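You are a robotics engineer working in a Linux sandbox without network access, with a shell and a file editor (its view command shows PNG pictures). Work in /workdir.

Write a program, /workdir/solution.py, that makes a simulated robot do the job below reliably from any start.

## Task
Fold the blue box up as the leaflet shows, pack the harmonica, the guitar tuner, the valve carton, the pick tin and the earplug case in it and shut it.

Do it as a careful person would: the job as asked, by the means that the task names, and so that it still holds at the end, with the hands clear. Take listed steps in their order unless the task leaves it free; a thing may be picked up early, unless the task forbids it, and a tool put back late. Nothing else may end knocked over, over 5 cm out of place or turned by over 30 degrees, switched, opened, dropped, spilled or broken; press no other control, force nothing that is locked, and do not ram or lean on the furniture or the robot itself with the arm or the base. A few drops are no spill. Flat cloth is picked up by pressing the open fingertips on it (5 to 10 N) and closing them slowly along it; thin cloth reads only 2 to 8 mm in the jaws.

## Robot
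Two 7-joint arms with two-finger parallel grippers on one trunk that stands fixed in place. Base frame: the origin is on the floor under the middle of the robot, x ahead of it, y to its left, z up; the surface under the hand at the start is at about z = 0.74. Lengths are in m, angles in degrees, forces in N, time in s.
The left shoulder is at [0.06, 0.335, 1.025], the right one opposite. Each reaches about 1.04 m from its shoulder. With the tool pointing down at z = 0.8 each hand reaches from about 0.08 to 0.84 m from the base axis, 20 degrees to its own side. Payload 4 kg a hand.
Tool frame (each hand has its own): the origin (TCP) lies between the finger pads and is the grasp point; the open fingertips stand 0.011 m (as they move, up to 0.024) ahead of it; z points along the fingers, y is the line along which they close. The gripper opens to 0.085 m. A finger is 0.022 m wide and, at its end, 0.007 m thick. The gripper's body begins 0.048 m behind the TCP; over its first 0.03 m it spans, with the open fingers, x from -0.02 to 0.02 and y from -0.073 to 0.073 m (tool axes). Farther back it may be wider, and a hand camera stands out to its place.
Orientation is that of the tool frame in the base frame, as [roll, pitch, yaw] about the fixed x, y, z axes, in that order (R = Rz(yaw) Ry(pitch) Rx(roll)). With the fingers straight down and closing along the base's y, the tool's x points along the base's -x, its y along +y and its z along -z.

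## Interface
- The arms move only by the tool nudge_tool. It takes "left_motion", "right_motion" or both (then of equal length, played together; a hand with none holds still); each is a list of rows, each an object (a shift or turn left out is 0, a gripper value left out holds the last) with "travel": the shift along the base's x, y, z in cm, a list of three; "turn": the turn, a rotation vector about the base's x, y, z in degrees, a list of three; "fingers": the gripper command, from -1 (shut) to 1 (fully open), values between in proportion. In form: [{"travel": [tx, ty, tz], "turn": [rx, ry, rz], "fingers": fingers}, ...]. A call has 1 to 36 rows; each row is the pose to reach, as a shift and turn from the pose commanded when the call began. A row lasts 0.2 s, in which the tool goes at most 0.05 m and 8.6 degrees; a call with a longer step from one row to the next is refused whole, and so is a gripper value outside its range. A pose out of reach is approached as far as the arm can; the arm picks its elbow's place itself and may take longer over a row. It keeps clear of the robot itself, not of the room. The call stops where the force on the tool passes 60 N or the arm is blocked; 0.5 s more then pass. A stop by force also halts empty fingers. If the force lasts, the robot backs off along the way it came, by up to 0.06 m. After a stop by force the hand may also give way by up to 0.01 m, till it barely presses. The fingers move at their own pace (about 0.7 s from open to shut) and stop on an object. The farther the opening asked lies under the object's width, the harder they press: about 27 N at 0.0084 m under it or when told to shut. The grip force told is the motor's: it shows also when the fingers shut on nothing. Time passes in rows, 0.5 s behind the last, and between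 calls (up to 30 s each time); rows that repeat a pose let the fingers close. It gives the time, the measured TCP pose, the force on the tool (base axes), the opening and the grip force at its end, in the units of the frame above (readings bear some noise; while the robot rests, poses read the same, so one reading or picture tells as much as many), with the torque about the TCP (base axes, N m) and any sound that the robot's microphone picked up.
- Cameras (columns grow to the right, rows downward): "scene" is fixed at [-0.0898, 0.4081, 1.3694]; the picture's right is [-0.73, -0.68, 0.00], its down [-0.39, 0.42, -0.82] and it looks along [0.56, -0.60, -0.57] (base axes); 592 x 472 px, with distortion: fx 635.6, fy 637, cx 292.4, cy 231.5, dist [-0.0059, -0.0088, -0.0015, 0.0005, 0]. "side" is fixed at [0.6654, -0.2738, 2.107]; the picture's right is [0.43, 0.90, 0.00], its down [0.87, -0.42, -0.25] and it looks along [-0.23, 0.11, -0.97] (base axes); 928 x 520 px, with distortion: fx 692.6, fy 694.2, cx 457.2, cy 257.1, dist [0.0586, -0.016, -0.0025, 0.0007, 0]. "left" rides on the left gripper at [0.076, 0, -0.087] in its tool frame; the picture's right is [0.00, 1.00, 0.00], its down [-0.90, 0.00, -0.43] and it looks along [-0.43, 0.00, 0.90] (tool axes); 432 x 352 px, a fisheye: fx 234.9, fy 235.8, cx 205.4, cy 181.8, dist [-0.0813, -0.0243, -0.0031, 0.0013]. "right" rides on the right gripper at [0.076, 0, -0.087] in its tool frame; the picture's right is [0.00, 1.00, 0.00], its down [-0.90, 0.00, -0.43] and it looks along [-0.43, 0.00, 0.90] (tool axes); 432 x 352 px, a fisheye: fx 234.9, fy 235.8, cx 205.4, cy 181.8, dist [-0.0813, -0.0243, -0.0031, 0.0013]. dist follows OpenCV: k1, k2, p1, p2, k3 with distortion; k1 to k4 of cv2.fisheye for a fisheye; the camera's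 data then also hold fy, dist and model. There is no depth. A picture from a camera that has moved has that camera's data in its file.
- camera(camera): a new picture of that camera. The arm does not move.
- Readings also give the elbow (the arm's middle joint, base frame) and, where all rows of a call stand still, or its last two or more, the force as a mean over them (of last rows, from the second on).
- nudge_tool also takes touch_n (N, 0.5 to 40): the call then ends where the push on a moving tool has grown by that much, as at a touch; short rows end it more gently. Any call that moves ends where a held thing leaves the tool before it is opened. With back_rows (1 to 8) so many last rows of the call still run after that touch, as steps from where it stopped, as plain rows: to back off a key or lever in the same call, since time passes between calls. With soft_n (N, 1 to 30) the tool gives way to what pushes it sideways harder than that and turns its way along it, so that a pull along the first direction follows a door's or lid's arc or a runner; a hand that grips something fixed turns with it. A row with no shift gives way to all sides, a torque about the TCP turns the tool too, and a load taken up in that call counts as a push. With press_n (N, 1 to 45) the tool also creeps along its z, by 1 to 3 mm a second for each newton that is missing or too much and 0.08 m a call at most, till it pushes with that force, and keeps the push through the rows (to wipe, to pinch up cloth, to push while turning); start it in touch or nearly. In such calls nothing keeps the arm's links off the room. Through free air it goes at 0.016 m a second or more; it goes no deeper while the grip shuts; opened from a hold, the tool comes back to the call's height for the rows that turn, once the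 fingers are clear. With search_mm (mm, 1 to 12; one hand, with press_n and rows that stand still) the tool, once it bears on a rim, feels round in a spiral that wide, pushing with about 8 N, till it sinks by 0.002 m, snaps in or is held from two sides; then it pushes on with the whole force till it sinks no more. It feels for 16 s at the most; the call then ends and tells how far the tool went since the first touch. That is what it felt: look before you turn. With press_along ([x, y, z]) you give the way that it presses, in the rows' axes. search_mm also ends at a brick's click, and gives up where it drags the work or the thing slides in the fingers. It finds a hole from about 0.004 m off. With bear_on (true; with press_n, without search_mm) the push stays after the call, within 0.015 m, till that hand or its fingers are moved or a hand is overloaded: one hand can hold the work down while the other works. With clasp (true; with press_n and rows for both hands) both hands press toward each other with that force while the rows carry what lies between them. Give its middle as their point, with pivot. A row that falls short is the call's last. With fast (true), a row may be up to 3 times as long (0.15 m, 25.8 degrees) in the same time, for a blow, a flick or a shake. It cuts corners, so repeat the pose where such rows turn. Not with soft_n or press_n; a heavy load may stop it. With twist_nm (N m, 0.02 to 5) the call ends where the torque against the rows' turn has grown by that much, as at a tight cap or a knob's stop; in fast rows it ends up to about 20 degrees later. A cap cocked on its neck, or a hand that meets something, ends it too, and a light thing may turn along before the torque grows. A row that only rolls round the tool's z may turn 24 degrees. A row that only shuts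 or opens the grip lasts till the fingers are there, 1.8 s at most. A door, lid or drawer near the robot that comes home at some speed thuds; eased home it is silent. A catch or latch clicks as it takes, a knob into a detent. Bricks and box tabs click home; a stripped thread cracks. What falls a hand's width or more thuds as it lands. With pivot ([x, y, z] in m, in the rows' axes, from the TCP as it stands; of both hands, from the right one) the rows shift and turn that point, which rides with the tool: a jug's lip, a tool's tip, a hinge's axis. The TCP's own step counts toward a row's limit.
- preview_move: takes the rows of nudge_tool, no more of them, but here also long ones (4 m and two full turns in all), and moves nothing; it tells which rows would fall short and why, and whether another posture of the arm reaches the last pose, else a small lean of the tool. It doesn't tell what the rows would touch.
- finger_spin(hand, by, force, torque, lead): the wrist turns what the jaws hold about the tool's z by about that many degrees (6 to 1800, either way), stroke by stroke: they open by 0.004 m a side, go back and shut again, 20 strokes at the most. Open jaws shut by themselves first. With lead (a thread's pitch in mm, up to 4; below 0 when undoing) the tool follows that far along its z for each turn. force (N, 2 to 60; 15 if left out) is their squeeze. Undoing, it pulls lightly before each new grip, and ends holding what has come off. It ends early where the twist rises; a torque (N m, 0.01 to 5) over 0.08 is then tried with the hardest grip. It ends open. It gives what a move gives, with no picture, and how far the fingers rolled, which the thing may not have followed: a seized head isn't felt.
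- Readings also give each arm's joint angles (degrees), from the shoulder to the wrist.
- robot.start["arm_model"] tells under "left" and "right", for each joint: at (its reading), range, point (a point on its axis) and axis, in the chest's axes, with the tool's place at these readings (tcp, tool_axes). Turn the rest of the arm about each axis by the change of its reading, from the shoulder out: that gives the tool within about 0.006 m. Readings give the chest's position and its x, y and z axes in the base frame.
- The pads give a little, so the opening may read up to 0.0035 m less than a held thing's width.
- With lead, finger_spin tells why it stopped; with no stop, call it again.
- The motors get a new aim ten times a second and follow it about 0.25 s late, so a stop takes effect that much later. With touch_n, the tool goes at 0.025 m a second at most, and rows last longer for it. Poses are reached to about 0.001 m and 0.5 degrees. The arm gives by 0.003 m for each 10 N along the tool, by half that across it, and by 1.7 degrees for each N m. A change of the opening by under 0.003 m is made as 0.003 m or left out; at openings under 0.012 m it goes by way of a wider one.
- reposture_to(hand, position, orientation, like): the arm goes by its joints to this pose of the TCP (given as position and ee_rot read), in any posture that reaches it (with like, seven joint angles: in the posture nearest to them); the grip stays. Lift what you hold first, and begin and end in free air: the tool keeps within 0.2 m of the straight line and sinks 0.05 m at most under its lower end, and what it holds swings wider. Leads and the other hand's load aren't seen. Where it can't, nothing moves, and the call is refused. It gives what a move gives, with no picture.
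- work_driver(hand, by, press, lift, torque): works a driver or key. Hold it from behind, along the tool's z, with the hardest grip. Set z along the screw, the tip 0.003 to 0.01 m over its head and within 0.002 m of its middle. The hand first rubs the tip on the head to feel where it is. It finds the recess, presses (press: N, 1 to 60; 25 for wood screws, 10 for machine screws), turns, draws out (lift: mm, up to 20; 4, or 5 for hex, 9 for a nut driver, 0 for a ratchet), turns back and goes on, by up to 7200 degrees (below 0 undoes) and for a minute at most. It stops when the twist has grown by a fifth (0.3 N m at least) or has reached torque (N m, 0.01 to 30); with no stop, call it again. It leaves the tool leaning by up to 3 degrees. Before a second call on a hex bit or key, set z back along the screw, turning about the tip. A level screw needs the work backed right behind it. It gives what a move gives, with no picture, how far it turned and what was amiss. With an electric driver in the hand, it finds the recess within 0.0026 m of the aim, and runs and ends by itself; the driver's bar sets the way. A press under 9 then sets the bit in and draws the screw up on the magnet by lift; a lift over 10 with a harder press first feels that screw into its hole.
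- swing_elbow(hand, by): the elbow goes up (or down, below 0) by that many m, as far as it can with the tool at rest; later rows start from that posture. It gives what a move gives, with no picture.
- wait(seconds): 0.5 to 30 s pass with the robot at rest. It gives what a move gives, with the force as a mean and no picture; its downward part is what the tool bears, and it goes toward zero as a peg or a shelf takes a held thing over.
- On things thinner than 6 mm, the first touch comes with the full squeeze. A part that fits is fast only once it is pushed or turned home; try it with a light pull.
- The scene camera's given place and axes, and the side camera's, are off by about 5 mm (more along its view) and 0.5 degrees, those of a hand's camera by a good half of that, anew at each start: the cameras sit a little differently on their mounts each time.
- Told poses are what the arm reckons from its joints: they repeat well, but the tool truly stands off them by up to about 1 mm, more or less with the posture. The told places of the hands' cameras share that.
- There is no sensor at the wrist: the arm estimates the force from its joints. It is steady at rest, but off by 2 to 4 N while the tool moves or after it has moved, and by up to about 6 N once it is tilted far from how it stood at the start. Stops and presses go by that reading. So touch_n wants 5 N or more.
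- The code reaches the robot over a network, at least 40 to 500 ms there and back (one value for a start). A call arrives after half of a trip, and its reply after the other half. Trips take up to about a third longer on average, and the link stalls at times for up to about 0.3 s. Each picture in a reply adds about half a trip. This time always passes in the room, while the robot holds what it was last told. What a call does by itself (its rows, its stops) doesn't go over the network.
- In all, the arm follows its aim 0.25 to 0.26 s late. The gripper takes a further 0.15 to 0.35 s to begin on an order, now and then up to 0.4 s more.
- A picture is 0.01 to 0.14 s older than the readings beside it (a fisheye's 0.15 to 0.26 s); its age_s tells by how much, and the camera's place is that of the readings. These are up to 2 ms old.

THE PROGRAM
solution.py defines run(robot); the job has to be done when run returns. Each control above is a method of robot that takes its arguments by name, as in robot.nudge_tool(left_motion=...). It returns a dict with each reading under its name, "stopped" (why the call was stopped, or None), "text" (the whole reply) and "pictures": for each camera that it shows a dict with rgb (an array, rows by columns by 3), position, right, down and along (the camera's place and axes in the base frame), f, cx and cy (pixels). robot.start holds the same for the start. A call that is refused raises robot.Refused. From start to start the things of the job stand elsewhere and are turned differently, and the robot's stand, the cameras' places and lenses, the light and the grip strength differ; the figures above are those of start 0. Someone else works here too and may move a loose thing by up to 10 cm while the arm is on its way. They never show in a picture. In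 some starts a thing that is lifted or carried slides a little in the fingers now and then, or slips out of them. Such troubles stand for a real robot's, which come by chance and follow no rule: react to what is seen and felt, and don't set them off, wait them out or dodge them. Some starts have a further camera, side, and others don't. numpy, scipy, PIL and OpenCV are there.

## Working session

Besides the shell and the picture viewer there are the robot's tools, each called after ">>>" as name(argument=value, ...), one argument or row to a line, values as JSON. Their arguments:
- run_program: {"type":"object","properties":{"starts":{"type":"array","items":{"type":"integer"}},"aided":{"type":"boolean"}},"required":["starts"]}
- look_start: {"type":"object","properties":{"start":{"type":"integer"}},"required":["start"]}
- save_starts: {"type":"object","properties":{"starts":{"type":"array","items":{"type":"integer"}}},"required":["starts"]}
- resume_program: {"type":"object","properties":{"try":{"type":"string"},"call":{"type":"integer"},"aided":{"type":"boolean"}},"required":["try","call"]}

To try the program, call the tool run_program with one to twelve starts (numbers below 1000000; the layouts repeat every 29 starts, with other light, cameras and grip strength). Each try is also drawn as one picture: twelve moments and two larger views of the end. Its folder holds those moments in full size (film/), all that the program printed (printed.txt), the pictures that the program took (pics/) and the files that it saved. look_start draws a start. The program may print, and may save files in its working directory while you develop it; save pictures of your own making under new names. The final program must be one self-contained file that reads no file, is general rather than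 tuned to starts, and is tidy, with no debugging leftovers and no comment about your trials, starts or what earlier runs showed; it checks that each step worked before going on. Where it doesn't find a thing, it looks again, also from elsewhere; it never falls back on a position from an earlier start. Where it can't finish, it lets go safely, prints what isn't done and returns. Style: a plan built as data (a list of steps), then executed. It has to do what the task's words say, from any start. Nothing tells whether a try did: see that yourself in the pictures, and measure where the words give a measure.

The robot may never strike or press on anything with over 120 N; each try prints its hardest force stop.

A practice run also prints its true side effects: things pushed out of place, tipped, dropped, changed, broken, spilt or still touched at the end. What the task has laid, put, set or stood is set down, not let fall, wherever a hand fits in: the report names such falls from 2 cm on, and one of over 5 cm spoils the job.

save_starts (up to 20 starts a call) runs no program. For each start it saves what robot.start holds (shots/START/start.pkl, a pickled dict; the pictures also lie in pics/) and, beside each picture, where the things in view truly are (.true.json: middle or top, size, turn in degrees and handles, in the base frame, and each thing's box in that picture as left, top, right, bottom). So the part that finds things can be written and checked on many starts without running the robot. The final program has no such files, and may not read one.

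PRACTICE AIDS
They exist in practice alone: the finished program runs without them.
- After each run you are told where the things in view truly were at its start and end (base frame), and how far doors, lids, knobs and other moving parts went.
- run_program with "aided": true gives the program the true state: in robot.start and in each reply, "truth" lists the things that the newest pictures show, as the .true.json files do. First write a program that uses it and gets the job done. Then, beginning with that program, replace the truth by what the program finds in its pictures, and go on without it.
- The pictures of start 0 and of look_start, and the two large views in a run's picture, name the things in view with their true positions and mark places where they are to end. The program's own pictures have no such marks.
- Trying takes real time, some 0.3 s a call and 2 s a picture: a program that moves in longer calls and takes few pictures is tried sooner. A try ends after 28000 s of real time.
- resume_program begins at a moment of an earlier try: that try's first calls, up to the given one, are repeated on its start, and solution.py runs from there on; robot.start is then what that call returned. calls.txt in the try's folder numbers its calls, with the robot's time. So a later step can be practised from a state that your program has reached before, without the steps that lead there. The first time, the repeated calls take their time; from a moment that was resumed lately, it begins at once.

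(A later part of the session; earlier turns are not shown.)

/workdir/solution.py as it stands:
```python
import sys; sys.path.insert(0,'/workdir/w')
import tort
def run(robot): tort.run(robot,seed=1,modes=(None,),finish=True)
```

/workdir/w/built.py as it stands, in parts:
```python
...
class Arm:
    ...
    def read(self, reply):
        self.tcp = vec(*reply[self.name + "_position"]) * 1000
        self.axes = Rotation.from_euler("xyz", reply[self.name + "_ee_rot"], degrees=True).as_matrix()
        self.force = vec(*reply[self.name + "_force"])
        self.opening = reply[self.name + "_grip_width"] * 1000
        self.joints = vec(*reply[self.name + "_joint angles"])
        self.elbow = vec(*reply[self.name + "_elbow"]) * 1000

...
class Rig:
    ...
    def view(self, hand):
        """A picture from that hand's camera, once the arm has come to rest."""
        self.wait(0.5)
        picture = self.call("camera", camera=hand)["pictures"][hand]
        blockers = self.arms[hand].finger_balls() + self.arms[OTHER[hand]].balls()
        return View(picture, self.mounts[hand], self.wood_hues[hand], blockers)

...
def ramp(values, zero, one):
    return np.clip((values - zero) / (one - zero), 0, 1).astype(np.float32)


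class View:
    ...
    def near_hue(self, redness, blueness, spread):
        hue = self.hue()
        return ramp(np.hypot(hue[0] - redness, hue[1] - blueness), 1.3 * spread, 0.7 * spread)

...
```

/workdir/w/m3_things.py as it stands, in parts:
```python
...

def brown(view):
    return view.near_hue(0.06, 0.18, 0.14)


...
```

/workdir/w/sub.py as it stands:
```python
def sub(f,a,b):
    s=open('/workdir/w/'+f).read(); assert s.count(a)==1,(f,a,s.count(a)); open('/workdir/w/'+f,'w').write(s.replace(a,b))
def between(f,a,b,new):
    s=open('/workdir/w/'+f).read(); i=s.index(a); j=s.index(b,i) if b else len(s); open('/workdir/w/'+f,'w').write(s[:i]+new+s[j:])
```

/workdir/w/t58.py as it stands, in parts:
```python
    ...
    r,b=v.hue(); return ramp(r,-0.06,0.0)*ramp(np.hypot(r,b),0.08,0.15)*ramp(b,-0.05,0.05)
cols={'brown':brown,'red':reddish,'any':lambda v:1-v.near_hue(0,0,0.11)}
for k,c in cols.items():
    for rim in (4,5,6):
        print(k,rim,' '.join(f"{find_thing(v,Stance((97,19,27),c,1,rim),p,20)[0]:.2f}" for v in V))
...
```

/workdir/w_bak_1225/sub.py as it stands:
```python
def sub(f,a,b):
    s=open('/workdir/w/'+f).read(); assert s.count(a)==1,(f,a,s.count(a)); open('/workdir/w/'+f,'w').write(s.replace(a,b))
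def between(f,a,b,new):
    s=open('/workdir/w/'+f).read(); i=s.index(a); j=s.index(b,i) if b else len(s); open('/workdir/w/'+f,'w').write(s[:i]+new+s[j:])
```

```bash
cd /workdir/w && cp sol_089.py ../solution.py && cat m6*.py m7*.py
```

```text
# ---------------------------------------------------------------------------- packing

# thing: its place on the box's floor and the tool's heading there
PLACES = {"guitar tuner": ((-23, -18), Y), "valve carton": ((22.5, -18), Y), "pick tin": ((61, -3), -X),
          "earplug case": ((-63, -3), -X), "harmonica": ((0, 49), -X)}
# Where on the table to look, and the tool's heading in the base frame for it.
SEARCH = (((480, 90), -Y), ((480, 250), Y), ((640, 150), X), ((340, 170), -Y), ((500, -60), Y), ((480, 300), -Y),
          ((620, 0), X), ((340, 0), -Y))
SPARE_TABLE = (490, 200), (150, 100)  # the middle and half size of the part where a thing may be set aside
CRAMPED = 20.0  # the cost of the box's places from which things are set aside
GRIP_HEIGHT = 4.0
CARRY_HEIGHT = 74.0
WALLS = vec(100, 86)  # half the box's outer size
FREE_FLOOR = vec(-85, -64), vec(85, 72)  # the corners of what the wings and the flap leave free


class Job(Folder):
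    def __init__(self, robot):
        super().__init__(robot)
        self.handled, self.upset, self.packed = set(), set(), {}

    # -- keeping off the leaflet

    def over(self, hand, tip, axes, opening=0.0, height=SAFE_HEIGHT):
        """The same path, but round the leaflet's corner where one end of it lies beside the leaflet."""
        path = super().over(hand, tip, axes, opening, height)
        if hand == LEFT and self.leaflet:
            ends = self.leaflet.local(self.box.world([self.tip(hand), tip]))
            beside = [y for x, y, _ in ends if x > -110 and y > LEAFLET[1]]
            if len(beside) == 1:
                corner = vec(-110, max(beside[0], LEAFLET[1] + 110), path[-3][0][2])
                path[-3] = (self.box.local(self.leaflet.world(corner)), *path[-3][1:])
        return path

    def easier(self, spot, heading):
        """The heading or its opposite, in the box frame: which suits the wrist and keeps the camera off the leaflet."""
        def cost(axes):
            gap = leaflet_gap(self.leaflet, spot + axes @ CAMERA_FROM_TIP)
            return abs(self.arms[LEFT].roll(spot, axes)) + min(5 * max(55 - gap, 0), 120)
        return min((heading, -heading), key=lambda way: cost(upright(way))) @ self.box.axes

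    # -- finding things

    def sight(self, view, name, foot, reach):
        """The score and top of the best match for the thing, leaving aside the others that are packed."""
        view = view.without([top.corners(3) for other, top in self.packed.items() if other != name])
        stances = THINGS[name] if name in self.upset else THINGS[name][:1]
        return max((find_thing(view, stance, foot, reach) for stance in stances), key=lambda match: match[0])

    def look_closely(self, name, top):
        """The thing's top as seen from right above, or None. Each look puts the lamps' glare elsewhere."""
        for axis, aside in ((0, 0), (1, 0), (0, -70), (1, -70)):
            heading = self.easier(top.origin, top.axes[:, axis])
            view = self.view_of(LEFT, self.box.local(top.origin + X * aside), heading, 230, FULL_OPENING)
            score, seen = self.sight(view, name, top.foot, 120)
            if score > 1 and np.linalg.norm(seen.foot - top.foot) < 40:
                return seen
            if score > 0.6:
                top = seen
            elif aside:
                break
        return None

    def search(self, name):
        """Looks over the table until the thing is seen."""
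        for spot, heading in SEARCH:
            view = self.view_of_table(LEFT, spot, heading)
            for _ in range(2):
                score, candidate = self.sight(view, name, vec(*spot, TABLE), 300)
                if score < 0.6:
                    break
                top = self.look_closely(name, candidate)
                if top:
                    return top
                view = view.without([candidate.corners(8)])
        self.upset.add(name)
        raise Failed(f"the {name} is not in sight")

    def is_inside(self, top):
        return (abs(self.box.local(top.origin)[:2]) < WALLS).all()

    def find_inside(self, name):
        """The thing's top if the last pictures show it in the box. It lies at the level on which both agree best."""
        def agreement(matches):
            (first, here), (second, there) = matches
            return first + second - min(np.linalg.norm(here.foot - there.foot) / 10, 2.5)
        middles = [self.box.world(Z * (BOARD + level)) for level in (0, 10, 20)]
        levels = [[self.sight(view, name, middle, 100) for view in self.views] for middle in middles]
        score, top = max(max(levels, key=agreement), key=lambda match: match[0])
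        return top if score > 0.8 and self.is_inside(top) else None

    def extent(self, top, halves):
        """How far a rectangle that is turned like the top reaches along the box's x and y."""
        return np.abs(self.box.axes.T @ top.axes)[:2, :2] @ halves

    def way_to_free_floor(self, top, room=(0, 0)):
        """The shift that takes a thing in the box out of the lid's way, with room toward the sides and the front."""
        middle, halves = self.box.local(top.origin)[:2], self.extent(top, top.size[:2] / 2)
        room = np.maximum(room, halves)
        return vec(*np.clip(middle, FREE_FLOOR[0] + room, FREE_FLOOR[1] - (room[0], halves[1])) - middle, 0)

    def way_off_walls(self, top):
        """The shift that the thing needs for the gripper to fit between it and the walls of the box."""
        middle, span = self.box.local(top.origin), self.extent(top, (16, top.size[1] / 2 + 42))
        if self.is_inside(top):
            return self.way_to_free_floor(top, span - 11)
        return -Y * max(middle[1] + WALLS[1] + span[1], 0) * (abs(middle[0]) < WALLS[0] + span[0])

    def way_to_bare_table(self, top):
        """Looks at a thing that is hemmed in. Returns the shift that leaves the most room around it."""
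        view = self.view_of(LEFT, self.box.local(top.origin), self.easier(top.origin, top.axes[:, 0]), 260)
        bare, halves = np.maximum(view.wood(), view.glare()), top.size[:2] / 2 + (6, 24)
        around = top.world(np.dstack(np.meshgrid(*np.linspace(-halves, halves, 21).T, -top.size[2])))
        return max((turn(Z, angle) @ X * 45 for angle in range(0, 360, 30)),
                   key=lambda shift: np.prod(view.sample(bare, around + self.box.axes @ shift), axis=0).mean())

    def is_packed(self, name):
        """Whether the hand has left the thing in the box, and the last pictures show it off the walls."""
        top = self.find_inside(name) if name in self.handled else None
        if top and np.linalg.norm(self.way_to_free_floor(top)) < 5:
            self.packed[name] = top
        return name in self.packed

    # -- moving things

    def draw(self, top, shift):
        """Draws a thing along with the shut fingers pressed on its top: slowly and leaning back, or it would tip."""
        spot, way, height = self.box.local(top.origin)[:2], unit(shift)[:2], max(top.size[2] + 9, 34)
        axes = upright(self.easier(top.origin, self.box.axes @ shift), -3 * way)
        self.hover(LEFT, vec(*spot + 8 * way, height + 22), axes)
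        self.attempt({LEFT: [(vec(*spot + way, height),), (vec(*spot + way, 10),)]}, step=4, touch_n=7)
        self.go(LEFT, [(self.aim(LEFT) - Z * 1.5,), (self.aim(LEFT) - Z * 1.5 + shift,)], step=3)
        self.go(LEFT, [(self.tip(LEFT) + Z * 30,)], step=15)

    def hover_over(self, name, top):
        """Brings the open fingers over the thing, which may be moved meanwhile. Returns its top as last seen."""
        missed = False
        for _ in range(5):
            middle, shift = self.box.local(top.origin), self.way_off_walls(top)
            if shift.any():
                shift += unit(shift) * 8
                self.draw(top, shift)
                seen = Top(Frame(self.box.world(middle + shift), top.yaw), top.size)
            else:
                self.hover(LEFT, middle + Z * 45, upright(self.easier(top.origin, top.axes[:, 0])), FULL_OPENING)
                score, seen = self.sight(self.rig.view(LEFT), name, top.foot, 120)
                if score < 0.6:
                    seen = top
                if np.linalg.norm(seen.origin - top.origin) < 6 and (score > 0.6 or missed):
                    return top
                missed = score < 0.6
            top = self.look_closely(name, seen) or self.search(name)
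        raise Failed("the fingers do not get over it")

    def take(self, top):
        """Grips the thing under the open fingers. Returns the pose of the grip."""
        middle, axes, width = self.box.local(top.origin), self.axes(LEFT), top.size[1]
        grip = vec(*middle[:2], GRIP_HEIGHT + BOARD * self.is_inside(top))
        self.go(LEFT, [(middle + Z * 25, None, width + 14)] * 2 + [(middle + Z * 12,)], step=20)
        blocked = self.attempt({LEFT: [(grip,)]}, step=5, touch_n=8)
        if self.tip(LEFT)[2] > grip[2] + 6 and not self.is_inside(top):
            self.draw(top, self.way_to_bare_table(top))
            raise Failed("the fingers met something on the way down")
        if blocked:
            self.go(LEFT, [(self.tip(LEFT) + Z * 2,)])
        self.go(LEFT, [(None, None, width - 9)] * 4)
        if not self.holds(width):
            raise Failed("it is not in the fingers")
        return grip, axes

    def holds(self, width):
        return -5 < self.arms[LEFT].opening - width < 4

    def carry(self, grip, axes):
        self.go(LEFT, [(self.aim(LEFT) + Z * 8,)], step=4)
        self.go(LEFT, self.over(LEFT, vec(*grip[:2], CARRY_HEIGHT), axes, None, CARRY_HEIGHT), step=20)

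    def set_down(self, width, grip):
        self.go(LEFT, [(grip + Z * 34,)], step=12)
        self.attempt({LEFT: [(grip - Z * 2,)]}, step=4, touch_n=6)
        self.go(LEFT, [(None, None, width + 7)] * 3)
        self.go(LEFT, [(vec(*grip[:2], CARRY_HEIGHT),)], step=15)

    def transfer(self, name, top, goal, heading):
        """Takes the thing to the goal, or back to where it was if the hand is stopped on the way."""
        source = None
        try:
            top = self.hover_over(name, top)
            source = self.take(top)
            self.carry(goal, upright(heading))
            if not self.holds(top.size[1]):
                raise Failed("it has slipped out of the fingers")
        except Failed:
            self.upset.add(name)
            if source and self.holds(top.size[1]):
                self.carry(*source)
                self.set_down(top.size[1], source[0])
            raise
        self.set_down(top.size[1], goal)

    def set_aside(self, name, top):
        """Moves the thing to a bare spot on the left. Returns whether there was one."""
        views = [self.view_of_table(LEFT, *where) for where in SEARCH[:2]]
        room, spot = barest_spot(map_table(views, self.box), *SPARE_TABLE)
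        if room > 65:
            self.transfer(name, top, self.box.local(spot) + Z * GRIP_HEIGHT, self.easier(spot, X))
        return room > 65

    def clear_table(self, *rooms):
        """Surveys the table, and sets aside any of the things that leaves the box too little room for these stages."""
        def cramp(obstacles):
            return sum(self.roomy_place(obstacles, *room)[0] for room in rooms)

        def off(top):
            return (abs(top.local(GRID)[..., :2]) > top.size[:2] / 2 + 22).any(axis=2)
        self.survey()
        for _ in THINGS:
            present = cramp(self.obstacles)
            if present < CRAMPED:
                return
            tops = {name: self.search(name) for name in THINGS}
            eased, name = min((cramp(self.obstacles * off(top)), name) for name, top in tops.items())
            if eased > present - CRAMPED / 3 or not self.set_aside(name, tops[name]):
                return
            self.survey()

    def pack(self, name):
        (spot, heading), stray = PLACES[name], self.find_inside(name)
        if stray:
            self.handled.add(name)
        self.hover(RIGHT, *RIGHT_ASIDE, height=160)
        self.transfer(name, stray or self.search(name), vec(*spot, BOARD + GRIP_HEIGHT), heading)
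        self.handled.add(name)

    def clear_walls(self):
        """Draws inward whatever has come to lie where the wings or the flap must go."""
        for name in THINGS:
            top = self.find_inside(name)
            shift = self.way_to_free_floor(top) if top else np.zeros(3)
            if shift.any():
                self.hover(RIGHT, *RIGHT_ASIDE, height=160)
                self.draw(top, shift + unit(shift) * 5)


# ---------------------------------------------------------------------------- the plan

class Step:
    """An action of the job, the angles at which it must leave its creases, and the thing that it must leave packed."""

    def __init__(self, what, action, *arguments, creases=None, implied=None, packs=None):
        self.what, self.action, self.arguments = what, action, arguments
        self.creases, self.implied, self.packs = creases or {}, implied or {}, packs

    def faults(self, job):
        faults = [f"the {name} stands at {job.angle(name):.0f} degrees" for name, (least, most) in self.creases.items()
                  if not least <= job.angle(name) <= most]
        if self.packs and not job.is_packed(self.packs):
            faults.append("it is not seen in its place")
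        return faults


# What a stage needs: zones of the box frame on bare table (x from, x to, y from, y to, weight), and poses in reach.
FLAT_ENDS = [(-145, 75, 150, 340, 1), (-100, 85, -200, -150, 1)]
ROOM_FOR_FAR_SIDE = ([(-195, 105, -145, 145, 1), (-216, -198, -145, 145, 0.1), *FLAT_ENDS],
                     [(LEFT, (25, -35, 0), (8, -25)), (RIGHT, (-170, 0, 0), (0, 0)), (RIGHT, (97, 0, 24), (0, 0))])
ROOM_FOR_WALLS = ([(-160, 105, -145, 145, 1), (108, 144, -140, -110, 0.2), (-36, 36, -236, -206, 1), *FLAT_ENDS],
                  [(LEFT, (0, -100, 50), (0, -2)), (LEFT, (-131, -125, 9), (0, -3)), (RIGHT, (105, 125, 9), (7, 0)),
                   (RIGHT, (-131, 125, 9), (-7, 0))])
ROOM_FOR_ROLL = ([(-115, 105, -150, 145, 1), (-145, 75, 150, 340, 1)],
                 [(LEFT, (0, -72, 24), (0, 2)), (RIGHT, (68, -85, 50), (0, 32)), (RIGHT, (0, 30, 0), (0, 25))])
BEHIND_LID = [(-60, 60, 305, 420, 0.5), (-30, 30, 425, 470, 0.3)]
ROOM_FOR_FAR_WING = ([(-115, 108, -100, 145, 1), (-212, 90, 150, 300, 1), (-80, 60, 305, 345, 1)],
                     [(LEFT, (25, 195, 0), (0, -32)), (RIGHT, (-155, 226, 0), (0, 0))])
ROOM_FOR_LID = ([(-140, 112, -90, 300, 1), (-130, 90, -146, -96, 0.5), *BEHIND_LID],
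                [(LEFT, (0, 205, 0), (0, -32)), (LEFT, (-20, 49, 8), (0, -4)), (RIGHT, (155, 226, 0), (2, 8))])
# Where the idle hand holds the card down, and how it leans.
NEAR_HOLD, FAR_HOLD = ((-25, 35), (-8, 25)), ((25, -35), (8, -25))
BETWEEN_EARS = (0, -35), (0, -27)
LID_LEAN = (0, -28)
UPRIGHT = (72, 105)

PLAN = [
    Step("find the blank and clear a space for it", Job.clear_table, ROOM_FOR_WALLS, ROOM_FOR_LID),
    Step("fold up the near side", Job.fold_panel, "near side", LEFT, NEAR_HOLD, 151, 25,
         creases={"near side": UPRIGHT}),
    Step("make room for the far side", Job.slide, *ROOM_FOR_FAR_SIDE),
    Step("fold up the far side", Job.fold_panel, "far side", RIGHT, FAR_HOLD, 152, 25,
         creases={"far side": UPRIGHT}),
    Step("make room for the ears", Job.slide, *ROOM_FOR_WALLS),
    Step("turn in the far back ear", Job.fold_ear, -1, 1, RIGHT, FAR_HOLD, creases={"far back ear": UPRIGHT}),
    Step("turn in the near back ear", Job.fold_ear, 1, 1, RIGHT, FAR_HOLD, creases={"near back ear": UPRIGHT}),
    Step("turn in the far front ear", Job.fold_ear, -1, -1, LEFT, FRONT_HOLD, creases={"far front ear": UPRIGHT}),
    Step("turn in the near front ear", Job.fold_ear, 1, -1, LEFT, FRONT_HOLD, creases={"near front ear": UPRIGHT}),
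    Step("make room for the front wall", Job.slide, *ROOM_FOR_WALLS),
    Step("stand the near side upright", Job.right_side, 1, LEFT, FRONT_HOLD, creases={"near side": (80, 98)}),
    Step("stand the far side upright", Job.right_side, -1, RIGHT, BETWEEN_EARS, creases={"far side": (80, 98)}),
    Step("crease the inner wall", Job.crease_roll, creases={"inner wall": (60, 120)}),
    Step("fold up the front wall", Job.raise_front, creases={"front wall": (24, 60)}),
    Step("make room for the roll", Job.slide, *ROOM_FOR_ROLL),
    Step("roll the inner wall in and lock it", Job.roll_front,
         creases={"front wall": (82, 98)}, implied={"wall top": 90.0, "inner wall": 90.0}),
    Step("make room for the far wing", Job.slide, *ROOM_FOR_FAR_WING),
    Step("fold up the far wing", Job.fold_panel, "far wing", RIGHT, ((25, 195), LID_LEAN), 164, 25,
         creases={"far wing": (84, 110)}),
    Step("make room for the lid", Job.slide, *ROOM_FOR_LID),
    Step("fold up the near wing", Job.fold_panel, "near wing", RIGHT, ((-25, 195), LID_LEAN), 164, 25,
         creases={"near wing": (84, 110)}),
    Step("fold up the flap", Job.fold_panel, "flap", RIGHT, ((0, 205), LID_LEAN), 98, 0.5, creases={"flap": (32, 72)}),
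    Step("fold up the back wall", Job.raise_back, creases={"back wall": (24, 54)}),
    *[Step(f"pack the {name}", Job.pack, name, packs=name) for name in PLACES],
    Step("keep the things off the walls", Job.clear_walls),
    Step("shut the lid", Job.shut, creases={"back wall": (80, 98), "lid": (82, 100)}, implied={"flap": 88.0}),
]
TRIES = 6


def carry_out(job, step):
    """Does a step and looks whether it worked, a few times if need be. Returns whether it did."""
    for _ in range(TRIES):
        troubles = []
        try:
            step.action(job, *step.arguments)
        except Failed as failure:
            troubles = [str(failure)]
        try:
            job.inspect(step.creases, step.implied)
        except Failed as failure:
            print(f"{step.what}: {'; '.join(troubles + [str(failure)])}")
            return False
        faults = step.faults(job)
        if not faults and (step.creases or step.packs or not troubles):
            return True
        print(f"{step.what}: {'; '.join(troubles + faults)}")
    return False


def run(robot):
    job = Job(robot)
    for number, step in enumerate(PLAN):
        if not carry_out(job, step):
            print("Not done:", ", ".join(step.what for step in PLAN[number:]))
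            return
    print("The box is folded, packed and shut.")
```

```bash
cd /workdir/w && cat m4*.py
```

```text
# ---------------------------------------------------------------------------- points on the folding box

LID = 153.2


def toward(angle):
    """The direction in which the back wall or the lid points when it has risen by that angle."""
    return Y * cos(angle) + Z * sin(angle)


def forward(angle):
    """The same for the front wall."""
    return Z * sin(angle) - Y * cos(angle)


def on_lid(back, lid, radius, off=0.0):
    """A point off the lid's middle plane, for given angles of the back wall and the lid."""
    return vec(0, 81.6, BOARD / 2) + 53.2 * toward(back) + radius * toward(back + lid) + off * toward(back + lid - 90)


def on_flap(back, lid, flap, radius):
    """A point on the tuck flap's outer face."""
    total = back + lid + flap
    return on_lid(back, lid, LID) + radius * toward(total) + BOARD / 2 * toward(total - 90)


def on_inner_wall(roll, radius):
    """A point on the inner wall's outer face, with the front wall upright and the roll turned in by that angle."""
    return (vec(0, -81.6, 53 + BOARD / 2) + 6.8 * forward(90 + roll / 2) + radius * forward(90 + roll)
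            + BOARD / 2 * forward(roll))


def tip_drop(axes):
    """How far the closed fingers' lowest corner lies under the middle of their tip."""
    return FINGER_HALF_WIDTH * abs(axes[2, 0]) + 4.0 * abs(axes[2, 1])


def corner_offset(axes, out):
    """From the closed fingers' lower edge that faces against `out` to the middle of their tip."""
    return out * FINGER_HALF_WIDTH * abs(axes[:, 0] @ out) + Z * tip_drop(axes)


def corner_pose(point, axes, out):
    """The pose that has that edge of the fingers at the point."""
    return point + corner_offset(axes, out), axes


def jaws(outer, inner):
    """The waypoint that has the two fingertips at these points of the box's middle plane."""
    across = inner - outer
    return (outer + inner) / 2, upright(-X, (0, -np.degrees(np.arctan2(across[2], across[1])))), np.linalg.norm(across)


# ---------------------------------------------------------------------------- moving about the box

SAFE_HEIGHT = 110.0
OVER_LID = 265.0
HOME = {LEFT: (vec(460, 200, 1040), upright(-Y), (-15, 28, -45, 82, 20, 76, 60)),
        RIGHT: (vec(460, -230, 1040), upright(Y), (-20, 28, -50, 85, 22, 76, 60))}
LOOKOUT = {LEFT: (vec(10, -210, 200), upright(-X, (0, -25))), RIGHT: (vec(10, 70, 220), upright(-X))}
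RIGHT_ASIDE = vec(10, 270, 250), upright(-X)
HELD_BY_ROLL = dict.fromkeys(("front wall", "wall top", "inner wall", "near side", "far side", "near front ear",
                              "far front ear"), 89.5)


class Bench:
    """The two hands, working in the box frame, and what is known of the box."""

    def __init__(self, robot):
        self.rig = Rig(robot)
        self.arms = self.rig.arms
        self.box = Frame((0, 0, TABLE), 0)
        self.angles = {}
        self.views = []

    def tip(self, hand):
        return self.box.local(self.arms[hand].tip)

    def aim(self, hand):
        return self.box.local(self.arms[hand].aim_tip)

    def axes(self, hand):
        return self.box.axes.T @ self.arms[hand].aim_axes

    def force(self, hand):
        return self.arms[hand].force @ self.box.axes

    def give(self, hand, force):
        return self.arms[hand].give(self.box.axes @ force) @ self.box.axes

    def angle(self, crease):
        return self.angles.get(crease, 0.0)

    def reachable(self, hand, tips, axes, about=None):
        about = None if about is None else self.box.axes @ about
        return self.box.axes.T @ self.arms[hand].within_reach(self.box.world(tips), self.box.axes @ axes, about)

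    def attempt(self, paths, step=45.0, **options):
        """Plays paths given in the box frame. Returns why the motion stopped early, or None."""
        def placed(tip, axes=None, opening=None):
            return (None if tip is None else self.box.world(tip),
                    None if axes is None else self.box.axes @ axes, opening)
        return self.rig.move({hand: [placed(*w) for w in path] for hand, path in paths.items()}, step, **options)

    def go(self, hand, path, step=45.0):
        stopped = self.attempt({hand: path}, step)
        if stopped:
            raise Failed(f"the {hand} hand was stopped: {stopped}")

    def over(self, hand, tip, axes, opening=0.0, height=SAFE_HEIGHT):
        """A path that rises, crosses above the box and comes down to the given pose."""
        poses = []
        for spot, tool in ((self.tip(hand), self.axes(hand)), (tip, axes)):
            spot = vec(spot[0], spot[1], max(spot[2], height))
            poses.append((spot, self.reachable(hand, spot, tool)))
        middle, tool = self.arms[hand].halfway(*((self.box.world(s), self.box.axes @ t) for s, t in poses))
        ease_off = [(self.tip(hand),)] * 2 if np.linalg.norm(self.tip(hand) - self.aim(hand)) > 4 else []
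        return ease_off + [poses[0], (self.box.local(middle), self.box.axes.T @ tool, opening), poses[1], (tip, axes)]

    def hover(self, hand, tip, axes, opening=0.0, height=SAFE_HEIGHT):
        self.go(hand, self.over(hand, tip, self.reachable(hand, tip, axes), opening, height))

    # -- looking

    def view_of(self, hand, target, x_axis, height, opening=0.0):
        tip, axes = self.arms[hand].viewpoint(self.box.world(target), self.box.axes @ x_axis, height)
        self.hover(hand, self.box.local(tip), self.box.axes.T @ axes, opening)
        return self.rig.view(hand)

    def view_of_table(self, hand, spot, x_axis):
        """A wide view of the table. The spot and the tool's heading are given in the base frame."""
        return self.view_of(hand, self.box.local(vec(*spot, TABLE)), x_axis @ self.box.axes, 400)

    def go_home(self, hand):
        self.attempt({hand: [(vec(*self.tip(hand)[:2], HOME[hand][0][2] - TABLE),)]})
        self.rig.reposture(hand, *HOME[hand])

    def stand_back(self):
        """Lets go and takes both hands off the box, to where their cameras see all of it."""
        for hand, arm in self.arms.items():
            if arm.opening > arm.aim_opening + 1.5:
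                self.attempt({hand: [(self.tip(hand), None, min(arm.opening + 30, FULL_OPENING))] * 4})
        for hand, arm in self.arms.items():
            tip, axes = LOOKOUT[hand]
            height = 160 if self.angle("back wall") > 10 else SAFE_HEIGHT
            if hand == RIGHT and self.angle("back wall") > 10:
                tip, height = vec(*tip[:2], OVER_LID), OVER_LID
            for _ in range(3):
                stopped = self.attempt({hand: self.over(hand, tip, self.reachable(hand, tip, axes), 0.0, height)})
                if arm.is_twisted():
                    self.go_home(hand)
                elif not stopped:
                    break

    def inspect(self, watched, implied):
        """Measures the box's place and all its folds anew.

        The watched creases may stand at any angle. The implied ones have their given angles if the step has worked.
        """
        hoped = {**self.angles, **implied, **{name: np.mean(bounds) for name, bounds in watched.items()}}
        guesses = [hoped, self.angles] if implied else [hoped]
        held = HELD_BY_ROLL if self.angle("front wall") > 80 and self.angle("wall top") > 70 else {}
        for _ in range(3):
            self.stand_back()
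            self.views = [self.rig.view(hand) for hand in HANDS]
            box, fits = self.box, []
            for blurs in (FINE, COARSE, COARSE):
                if len(fits) == 2:
                    box = search_box(self.views, fits[0][2], self.box.yaw + np.arange(-40, 41, 4))
                angles = {**scan_creases(self.views, box, guesses, watched), **held}
                free = [name for name in angles if name not in held]
                box, angles = fit_box(self.views, box, angles, free, blurs=blurs)
                fits.append((max(view.outline_error(box, angles) for view in self.views), box, angles))
                again = scan_creases(self.views, box, [angles], watched)
                if fits[-1][0] < 0.16 and all(abs(again[name] - angles[name]) < 12 for name in watched):
                    break
            error, box, angles = min(fits, key=lambda fit: fit[0])
            if error < 0.3:
                self.box, self.angles = box, angles
                return
        raise Failed("the pictures do not show the box as expected")

    # -- pressing

    def above_floor(self, hand, spot, lean):
        axes = self.reachable(hand, vec(*spot, BOARD), upright(-X, lean))
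        self.go(hand, self.over(hand, vec(*spot, BOARD + 8 + tip_drop(axes)), axes))

    def bear(self, hand, force):
        """Presses the fingertips down on the card under them."""
        idle, tip = self.force(hand)[2], self.aim(hand)
        tip[2] = BOARD + tip_drop(self.axes(hand))
        give = self.give(hand, Z)
        force = min(force, 29.0 / np.linalg.norm(give))
        self.go(hand, [(tip,), (tip - give * force,)], step=6)
        if self.force(hand)[2] - idle < 0.6 * force:
            raise Failed("nothing bears the hand")

    def take_places(self, worker, pose, spot, lean, force=40.0):
        """Brings the worker to its pose and has the other hand hold the card down at the spot."""
        for hand in (RIGHT, LEFT):
            if hand == worker:
                self.go(hand, self.over(hand, *pose))
            else:
                self.above_floor(hand, spot, lean)
        self.bear(OTHER[worker], force)

    def push_through(self, hand, points, axes, out, step):
        self.go(hand, [corner_pose(point, axes, out) for point in points], step)

    def press_edge(self, hand, edge, out, force):
        """Sets the fingertip on the table right by a panel's cut edge and pushes against that edge hard enough.

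        The fingertip sticks to the table, and slides up to the edge only as its weight is slowly taken off.
        Returns how far the aim then lies from the edge, and the force that the idle arm reads.
        """
        spot = edge + corner_offset(self.axes(hand), out)
        self.go(hand, [(spot + out * 7 + Z * 3,)], step=15)
        idle = self.force(hand)
        down, inward = -self.give(hand, Z), -self.give(hand, out)
        approach = [spot + out * 2.5 + Z * 1.5] * 2 + [spot + out * 1.5 + down * 7] * 2
        push = [spot - out * 2 + inward * force + down * weight for weight in (7, 5.5, 4, 3, 2, 2)]
        self.go(hand, [(point,) for point in approach + push], step=4)
        for _ in range(4):
            missing = force - (self.force(hand) - idle) @ out
            if missing < 2.0:
                break
            self.go(hand, [(self.aim(hand) + (inward - out * 0.2) * missing,)], step=5)
        return self.aim(hand) - down * 2 - spot, idle
```

```bash
cd /workdir/w && cat t54.py | head -40; python - <<'E'
import re
s=open('t58.py').read()
s=s.replace("cols={'brown':brown,'red':reddish,'any':lambda v:1-v.near_hue(0,0,0.11)}","""def red2(v):
    r,b=v.hue(); return ramp(r,-0.06,0.0)*ramp(np.hypot(r,b),0.08,0.15)
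cols={'brown':brown,'red2':red2}""").replace("for rim in (4,5,6)","for rim in (5,)")
open('t58.py','w').write(s)
E
python t58.py
```

```text
from dev import *
from M import *
import json
from PIL import Image
ST=pickle.load(open('/workdir/shots/1/start.pkl','rb'))
def load(f,hue,opening=0.):
    c=json.load(open(f[:-4]+'.json')); c['rgb']=np.array(Image.open(f).convert('RGB'))
    cam=np.column_stack([c[k] for k in('right','down','along')]); tool=np.array([[0,1,0],[-.9,0,-.43],[-.43,0,.9]]).T
    a=Arm(LEFT,ST); a.axes=cam@np.linalg.inv(tool); a.tcp=vec(*c['position'])*1000-a.axes@(76,0,-87); a.opening=opening
    return View(c,np.zeros(7),hue,a.finger_balls())
if __name__=='__main__':
    f=max(glob.glob('states/1552.*'),key=os.path.getmtime); j=pickle.load(open(f,'rb'))[0]; hue=j.rig.wood_hues[LEFT]
    P='/workdir/runs/089_start212/pics/'
    T={'tuner':((70,17,36),vec(477,27,776)),'harm':((97,19,27),vec(400,63,767))}
    for n in (903,906,909,913,916,919,922,925):
        v=load(P+f'{n}_left.png',hue); s=f'{n} '
        for k,(size,p) in T.items():
            h=[v.sample(x,p[None,None])[0].item() for x in v.hue()]
            s+=f'| {k} hue{np.round(h,2).tolist()} '
            for col in (grey,lambda v:1-v.ground()):
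                sc,fr=find_thing(v,Thing(size,col,1),p,300); s+=f'{sc:.2f}@{np.linalg.norm(fr.origin-p):.0f} '
        print(s)
    im=Image.open(P+'916_left.png').crop((100,20,200,110)).resize((700,630),Image.BICUBIC); im.save('a.png')
[400, 244, 243, 244, 244, 244, 400, 244, 244, 244, 170]
[[0.03, 0.22], [0.28, -0.09], [0.06, 0.18], [0.18, 0.02], [0.11, 0.12], [0.09, 0.14], [-0.03, 0.2], [0.07, 0.16], [0.07, 0.17], [0.13, 0.03], [0.43, -0.18]]
brown 5 0.23 0.25 0.22 0.31 0.30 0.51 0.25 0.33 0.18 0.35 0.10
red2 5 0.33 0.38 0.27 0.42 0.35 0.53 0.28 0.37 0.19 0.43 0.43
```

```bash
cd /workdir/w && python - <<'E'
from sub import sub
sub('m3_things.py',"""def brown(view):
    return view.near_hue(0.06, 0.18, 0.14)""","""def brown(view):
    redness, blueness = view.hue()
    return ramp(redness, -0.06, 0.0) * ramp(np.hypot(redness, blueness), 0.08, 0.15)""")
E
python -c "import dev" && time python t57.py
```

```text
207 22 T1.2,1.6 | pic 0.15 0.25 0.27 | ear 0.15 0.18 | har 0.20 0.37
207 23 T3.4,2.5 | pic 0.15 0.24 0.25 | ear 0.17 0.21 | har 0.21 0.42
207 24 T1.8,1.9 | ear 0.20 0.30 | har 0.34 0.54
207 25 T1.2,1.4 | har 0.45 0.48
207 26 T2.3,2.4
209 22 T1.2,1.4 | pic 0.17 0.22 0.25 | ear 0.16 0.18 | har 0.23 0.79
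209 23 T3.2,2.7 | pic 0.17 0.22 0.35 | ear 0.18 0.19 | har 0.22 0.34
209 24 T1.9,2.0 | ear 0.18 0.23 | har 0.24 0.56
209 25 T0.8,1.0 | har 0.48 0.48
209 26 T2.4,2.5
213 22 T0.8,1.7 | pic 0.13 0.17 0.24 | ear 0.13 0.18 | har 0.20 0.37
213 23 T3.1,3.2 | pic 0.16 0.21 0.22 | ear 0.18 0.19 | har 0.22 0.44
213 24 T1.6,2.1 | ear 0.22 0.23 | har 0.25 0.45
213 25 T1.2,1.2 | har 0.39 0.44
213 26 T2.5,2.8
214 22 T0.9,1.5 | pic 0.16 0.22 0.20 | ear 0.17 0.18 | har 0.21 0.66
214 23 T3.0,3.3 | pic 0.17 0.22 0.26 | ear 0.18 0.20 | har 0.22 0.61
214 24 T1.4,1.8 | ear 0.22 0.27 | har 0.30 0.49
214 25 T1.7,1.5 | har 0.43 0.60
214 26 T2.3,2.4
real	1m10.717s
user	2m14.560s
sys	0m0.319s
```

```bash
cd /workdir/w && awk 'length>120' built.py; python -m pyflakes built.py 2>/dev/null; wc -l built.py; cp built.py ../solution.py; cp built.py sol_093.py; mkdir -p ../w_bak_1730 && cp m*.py ../w_bak_1730/; sed -n 1,140p built.py
```

```text
1693 built.py
"""Folds a roll-end mailer box from its flat blank, packs five things in it and shuts it.

Lengths are in mm and angles in degrees. The box frame has its origin on the table under
the middle of the box's floor, x toward the near side wall, y toward the lid and z up.
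"""
import copy

import cv2
import numpy as np
from scipy.spatial.transform import Rotation

LEFT, RIGHT = "left", "right"
HANDS = (LEFT, RIGHT)
OTHER = {LEFT: RIGHT, RIGHT: LEFT}
X, Y, Z = np.eye(3)


class Failed(Exception):
    """A step could not be done."""


def vec(*values):
    return np.array(values, float)


def unit(v):
    return np.asarray(v, float) / np.linalg.norm(v)


def sin(degrees):
    return np.sin(np.radians(degrees))


def cos(degrees):
    return np.cos(np.radians(degrees))


def wrap(degrees, period=360.0):
    return (degrees + period / 2) % period - period / 2


def turn(axis, degrees):
    return Rotation.from_rotvec(unit(axis) * np.radians(degrees)).as_matrix()


def rotvec(matrix):
    return Rotation.from_matrix(matrix).as_rotvec(degrees=True)


def from_rotvec(degrees):
    return Rotation.from_rotvec(degrees, degrees=True).as_matrix()


def upright(x_axis, lean=(0, 0)):
    """Tool axes for fingers that point down, the wrist leaning by the given (x, y) degrees."""
    x_axis = unit(x_axis)
    axes = np.column_stack([x_axis, np.cross(-Z, x_axis), -Z])
    return from_rotvec(np.cross(Z, vec(lean[0], lean[1], 0))) @ axes


def heading_and_lean(axes):
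    """The inverse of upright."""
    up = -axes[:, 2]
    lean = up[:2] / max(np.linalg.norm(up[:2]), 1e-9) * np.degrees(np.arccos(np.clip(up[2], -1, 1)))
    x_axis = from_rotvec(-np.cross(Z, vec(*lean, 0))) @ axes[:, 0]
    return np.degrees(np.arctan2(x_axis[1], x_axis[0])), lean


class Frame:
    """A place and heading on the table."""

    def __init__(self, origin, yaw):
        self.origin, self.yaw, self.axes = vec(*origin), float(yaw), turn(Z, yaw)

    def world(self, points):
        return np.asarray(points, float) @ self.axes.T + self.origin

    def local(self, points):
        return (np.asarray(points, float) - self.origin) @ self.axes

    def moved(self, shift, yaw=0.0):
        return Frame(self.world(vec(shift[0], shift[1], 0)), self.yaw + yaw)


# ---------------------------------------------------------------------------- the robot

FULL_OPENING = 85.0
FINGER_HALF_WIDTH = 11.0
FINGER_THICKNESS = 7.0
TIP_TO_WRIST = 333.0
CAMERA_FROM_TIP = vec(76, 0, -111)
# The wrist's least and greatest distance from its shoulder, its least distance from the other upper arm, its most roll.
EASY_REACH = (256.0, 708.0, 155.0, 160.0)
FULL_REACH = (249.0, 725.0, 135.0, 180.0)
ELBOW_ROOM = 110.0  # from the wall
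SHOULDER_ROOM = 165.0  # from the other hand's camera
JOINT_GIVE = vec(1.07, 1.07, 1.07, 1.07, 1.5, 1.5, 1.5)  # mrad for each N m
SLACK_ROLL = {LEFT: -15.0, RIGHT: 18.0}  # the tool's heading, against the arm's, with the last joint centred


def tip_ahead(opening):
    """How far the fingertips stand ahead of the TCP."""
    return np.sqrt(57.5 ** 2 - (opening / 2 - 5.6) ** 2) - 33.0


class Arm:
    """One arm's commanded pose, last readings and kinematics, in the base frame."""

    def __init__(self, name, start):
        self.name = name
        self.model, self.chest = start["arm_model"][name], vec(*start["chest position"])
        self.shoulder = (self.chest + self.model["point"][1]) * 1000
        self.other_upper_arm = self.shoulder * (1, -1, 1) + X * 70
        self.read(start)
        self.aim_tcp, self.aim_axes, self.aim_opening = self.tcp, self.axes, min(self.opening, FULL_OPENING)

    def read(self, reply):
        self.tcp = vec(*reply[self.name + "_position"]) * 1000
        self.axes = Rotation.from_euler("xyz", reply[self.name + "_ee_rot"], degrees=True).as_matrix()
        self.force = vec(*reply[self.name + "_force"])
        self.opening = reply[self.name + "_grip_width"] * 1000
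        self.joints = vec(*reply[self.name + "_joint angles"])
        self.elbow = vec(*reply[self.name + "_elbow"]) * 1000

    @property
    def tip(self):
        return self.tcp + self.axes[:, 2] * tip_ahead(self.opening)

    @property
    def aim_tip(self):
        return self.aim_tcp + self.aim_axes[:, 2] * tip_ahead(self.aim_opening)

    def finger_balls(self):
        """Balls (x, y, z, radius) that cover the fingers."""
        half, ahead = self.opening / 2, tip_ahead(self.opening)
        links = ((half + 3, ahead - 6, 14), (half + 5, ahead - 22, 17), (half + 14, ahead - 42, 21),
                 (half / 2 + 36, -35, 22), (half / 4 + 50, -54, 20), (25, -55, 32))
        return [vec(*self.tcp + self.axes @ (0, side * y, z), radius) for side in (1, -1) for y, z, radius in links]

    def balls(self):
```

>>> run_program(
  starts=[249,250,251,252,253,254,255,372,257,258,259,260],
  aided=false,
)

```text
start 249: the program ran to its end; ended at 1364 s after 538 calls; force stops 0; side effects: none; picture: runs/093_start249/film.png
truly, at the start (base frame, m): blue box middle [0.524, -0.176, 0.741], turned 172.0 degrees; harmonica middle [0.729, 0.127, 0.749], turned -72.0 degrees; blue box inside top [0.523, -0.177, 0.743], turned 172.0 degrees; guitar tuner middle [0.643, 0.092, 0.748], turned -102.0 degrees; valve carton middle [0.462, 0.356, 0.752], turned -144.0 degrees; pick tin middle [0.46, 0.219, 0.749], turned -109.0 degrees; earplug case middle [0.564, 0.316, 0.749], turned -141.0 degrees; blue box right side middle [0.402, -0.158, 0.741], turned to 0.0 degrees (shut 90.0, open 0.0); blue box right front ear middle [0.418, -0.051, 0.741], turned to -0.0 degrees (shut 90.0, open 0.0); blue box front wall middle [0.539, -0.069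, 0.741], turned to -0.0 degrees (shut 90.0, open 0.0); blue box wall top middle [0.544, -0.039, 0.741], turned to -0.0 degrees (shut 90.0, open 0.0); blue box right back ear middle [0.386, -0.264, 0.741], turned to 0.0 degrees (shut 90.0, open 0.0); blue box inner wall middle [0.548, -0.01, 0.741], turned to -0.0 degrees (shut 90.0, open 0.0); blue box back wall middle [0.508, -0.283, 0.741], turned to -0.0 degrees (shut 90.0, open 0.0); folded orange t-shirt middle [0.513, 0.54, 0.771], turned -89.0 degrees; blue box left side middle [0.646, -0.194, 0.741], turned to 0.0 degrees (shut 90.0, open 0.0)
truly, at the end (base frame, m): blue box middle [0.472, -0.126, 0.741], turned -177.0 degrees; harmonica middle [0.474, -0.176, 0.752], turned 3.0 degrees; blue box inside top [0.472, -0.128, 0.743], turned -177.0 degrees; guitar tuner middle [0.495, -0.106, 0.751], turned -87.0 degrees; valve carton middle [0.448, -0.11, 0.755], turned 94.0 degrees; pick tin middle [0.416, -0.127, 0.752], turned -86.0 degrees; earplug case middle [0.534, -0.121, 0.752], turned -87.0 degrees; blue box wall top middle [0.468, -0.048, 0.795], turned to 89.5 degrees (shut 90.0, open 0.0); blue box front wall middle [0.468, -0.044, 0.768], turned to 89.5 degrees (shut 90.0, open 0.0); blue box inner wall middle [0.468, -0.051, 0.768], turned to 91.0 degrees (shut 90.0, open 0.0); blue box lid middle [0.472, -0.133, 0.793], turned to 93.2 degrees (shut 90.0, open 0.0); blue box lid flap middle [0.468, -0.055, 0.77], turned to 85.3 degrees (shut 90.0, open 0.0); blue box right front ear middle [0.4, -0.051, 0.768], turned to 89.6 degrees (shut 90.0, open 0.0); blue box left front ear middle [0.535, -0.044, 0.768], turned to 89.6 degrees (shut 90.0, open 0.0); blue box back wall middle [0.476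, -0.209, 0.768], turned to 87.7 degrees (shut 90.0, open 0.0); blue box right back ear middle [0.408, -0.208, 0.768], turned to 89.5 degrees (shut 90.0, open 0.0)
truly, parts that move: blue box right side turns from 90 (shut) to 0 (open) degrees: 0 at the start, 0 to 146.8 on the way, 89.6 at the end; blue box right front ear turns from 90 (shut) to 0 (open) degrees: -0 at the start, -27.9 to 146.9 on the way, 89.6 at the end; blue box front wall turns from 90 (shut) to 0 (open) degrees: -0 at the start, -0.2 to 90.5 on the way, 89.5 at the end; blue box wall top turns from 90 (shut) to 0 (open) degrees: -0 at the start, -0 to 94.7 on the way, 89.5 at the end; blue box right back ear turns from 90 (shut) to 0 (open) degrees: 0 at the start, -27.9 to 148.6 on the way, 89.5 at the end; blue box inner wall turns from 90 (shut) to 0 (open) degrees: -0 at the start, -0 to 153.7 on the way, 91 at the end; blue box back wall turns from 90 (shut) to 0 (open) degrees: -0 at the start, -0.4 to 90.4 on the way, 87.7 at the end; blue box left side turns from 90 (shut) to 0 (open) degrees: 0 at the start, 0 to 146.5 on the way, 89.6 at the end
pack the valve carton: it is not in the fingers; it is not seen in its place
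The box is folded, packed and shut.

start 250: the program ran to its end; ended at 1323 s after 560 calls; force stops 2, the hardest at 61 N; side effects: none; picture: runs/093_start250/film.png
truly, at the start (base frame, m): blue box middle [0.597, -0.159, 0.741], turned -174.0 degrees; harmonica middle [0.409, 0.067, 0.749], turned -107.0 degrees; blue box inside top [0.598, -0.161, 0.743], turned -174.0 degrees; guitar tuner middle [0.695, 0.081, 0.748], turned -40.0 degrees; valve carton middle [0.571, 0.193, 0.752], turned 35.0 degrees; pick tin middle [0.498, 0.092, 0.749], turned 106.0 degrees; earplug case middle [0.464, 0.256, 0.749], turned 116.0 degrees; blue box right side middle [0.475, -0.171, 0.741], turned to 0.0 degrees (shut 90.0, open 0.0); blue box right back ear middle [0.486, -0.278, 0.741], turned to 0.0 degrees (shut 90.0, open 0.0); blue box back wall middle [0.608, -0.267, 0.741], turned to -0.0 degrees (shut 90.0, open 0.0); blue box right front ear middle [0.465, -0.064, 0.741], turned to -0.0 degrees (shut 90.0, open 0.0); blue box right lid wing middle [0.507, -0.384, 0.741], turned to 0.0 degrees (shut 90.0, open 0.0); folded orange t-shirt middle [0.513, 0.441, 0.771], turned -89.0 degrees; blue box front wall middle [0.587, -0.052, 0.741], turned to -0.0 degrees (shut 90.0, open 0.0); blue box lid middle [0.618, -0.37, 0.741], turned to 0.0 degrees (shut 90.0, open 0.0); blue box wall top middle [0.584, -0.022, 0.741], turned to -0.0 degrees (shut 90.0, open 0.0)
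truly, at the end (base frame, m): blue box middle [0.47, -0.152, 0.741], turned -177.0 degrees; harmonica middle [0.469, -0.203, 0.752], turned 3.0 degrees; blue box inside top [0.47, -0.153, 0.743], turned -177.0 degrees; guitar tuner middle [0.493, -0.132, 0.751], turned -86.0 degrees; valve carton middle [0.445, -0.135, 0.755], turned -86.0 degrees; pick tin middle [0.407, -0.153, 0.752], turned 94.0 degrees; earplug case middle [0.531, -0.146, 0.752], turned 93.0 degrees; blue box wall top middle [0.465, -0.073, 0.795], turned to 90.1 degrees (shut 90.0, open 0.0); blue box front wall middle [0.465, -0.07, 0.768], turned to 89.5 degrees (shut 90.0, open 0.0); blue box inner wall middle [0.465, -0.077, 0.768], turned to 90.4 degrees (shut 90.0, open 0.0); blue box lid flap middle [0.466, -0.081, 0.771], turned to 85.7 degrees (shut 90.0, open 0.0); blue box lid middle [0.47, -0.159, 0.794], turned to 92.8 degrees (shut 90.0, open 0.0); blue box right front ear middle [0.398, -0.077, 0.768], turned to 89.6 degrees (shut 90.0, open 0.0); blue box left front ear middle [0.532, -0.069, 0.768], turned to 89.6 degrees (shut 90.0, open 0.0); blue box back wall middle [0.475, -0.234, 0.768], turned to 87.7 degrees (shut 90.0, open 0.0); blue box right back ear middle [0.407, -0.234, 0.768], turned to 89.5 degrees (shut 90.0, open 0.0)
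truly, parts that move: blue box right side turns from 90 (shut) to 0 (open) degrees: 0 at the start, 0 to 145 on the way, 89.6 at the end; blue box right back ear turns from 90 (shut) to 0 (open) degrees: 0 at the start, -24.5 to 148.1 on the way, 89.5 at the end; blue box back wall turns from 90 (shut) to 0 (open) degrees: -0 at the start, -0.6 to 90.4 on the way, 87.7 at the end; blue box right front ear turns from 90 (shut) to 0 (open) degrees: -0 at the start, -24.5 to 146.1 on the way, 89.6 at the end; blue box right lid wing turns from 90 (shut) to 0 (open) degrees: 0 at the start, 0 to 166.7 on the way, 99.3 at the end; blue box front wall turns from 90 (shut) to 0 (open) degrees: -0 at the start, -0.2 to 90.6 on the way, 89.5 at the end; blue box lid turns from 90 (shut) to 0 (open) degrees: 0 at the start, -0.2 to 92.8 on the way, 92.8 at the end; blue box wall top turns from 90 (shut) to 0 (open) degrees: -0 at the start, -0 to 95.1 on the way, 90.1 at the end
make room for the far side: the right hand was stopped: out of reach
roll the inner wall in and lock it: the left hand was stopped: stopped in row 2 (left hand): the held thing left the tool; the commanded pose is now the measured one; the front wall stands at 51 degrees
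pack the harmonica: the left hand was stopped: stopped in row 7 (left hand): the held thing left the tool; the commanded pose is now the measured one; it is not seen in its place
The box is folded, packed and shut.

start 251: the program ran to its end; ended at 1203 s after 513 calls; force stops 0; side effects: none; picture: runs/093_start251/film.png
truly, at the start (base frame, m): blue box middle [0.561, -0.227, 0.741], turned 177.0 degrees; harmonica middle [0.466, 0.181, 0.749], turned 99.0 degrees; blue box inside top [0.561, -0.229, 0.743], turned 177.0 degrees; guitar tuner middle [0.763, 0.099, 0.748], turned 64.0 degrees; valve carton middle [0.596, 0.031, 0.752], turned 146.0 degrees; pick tin middle [0.578, 0.184, 0.749], turned -24.0 degrees; earplug case middle [0.736, 0.009, 0.749], turned -159.0 degrees; blue box right side middle [0.438, -0.222, 0.741], turned to 0.0 degrees (shut 90.0, open 0.0); blue box right back ear middle [0.434, -0.329, 0.741], turned to 0.0 degrees (shut 90.0, open 0.0); blue box back wall middle [0.557, -0.335, 0.741], turned to -0.0 degrees (shut 90.0, open 0.0); blue box right front ear middle [0.443, -0.114, 0.741], turned to -0.0 degrees (shut 90.0, open 0.0); blue box front wall middle [0.566, -0.119, 0.741], turned to -0.0 degrees (shut 90.0, open 0.0); blue box right lid wing middle [0.44, -0.437, 0.741], turned to 0.0 degrees (shut 90.0, open 0.0); blue box lid middle [0.552, -0.438, 0.741], turned to 0.0 degrees (shut 90.0, open 0.0); blue box wall top middle [0.567, -0.089, 0.741], turned to -0.0 degrees (shut 90.0, open 0.0); blue box left side middle [0.684, -0.233, 0.741], turned to 0.0 degrees (shut 90.0, open 0.0)
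truly, at the end (base frame, m): blue box middle [0.512, -0.156, 0.741], turned -178.0 degrees; harmonica middle [0.512, -0.207, 0.752], turned -179.0 degrees; blue box inside top [0.512, -0.157, 0.743], turned -178.0 degrees; guitar tuner middle [0.536, -0.138, 0.751], turned 91.0 degrees; valve carton middle [0.492, -0.139, 0.755], turned 92.0 degrees; pick tin middle [0.459, -0.156, 0.752], turned 92.0 degrees; earplug case middle [0.573, -0.154, 0.752], turned -88.0 degrees; blue box wall top middle [0.509, -0.077, 0.795], turned to 90.4 degrees (shut 90.0, open 0.0); blue box front wall middle [0.509, -0.074, 0.768], turned to 89.5 degrees (shut 90.0, open 0.0); blue box inner wall middle [0.509, -0.08, 0.768], turned to 90.1 degrees (shut 90.0, open 0.0); blue box lid flap middle [0.509, -0.085, 0.771], turned to 85.6 degrees (shut 90.0, open 0.0); blue box lid middle [0.512, -0.163, 0.794], turned to 92.9 degrees (shut 90.0, open 0.0); blue box right front ear middle [0.442, -0.08, 0.768], turned to 89.6 degrees (shut 90.0, open 0.0); blue box left front ear middle [0.576, -0.075, 0.768], turned to 89.6 degrees (shut 90.0, open 0.0); blue box back wall middle [0.515, -0.238, 0.768], turned to 87.7 degrees (shut 90.0, open 0.0); blue box right back ear middle [0.447, -0.236, 0.768], turned to 89.5 degrees (shut 90.0, open 0.0)
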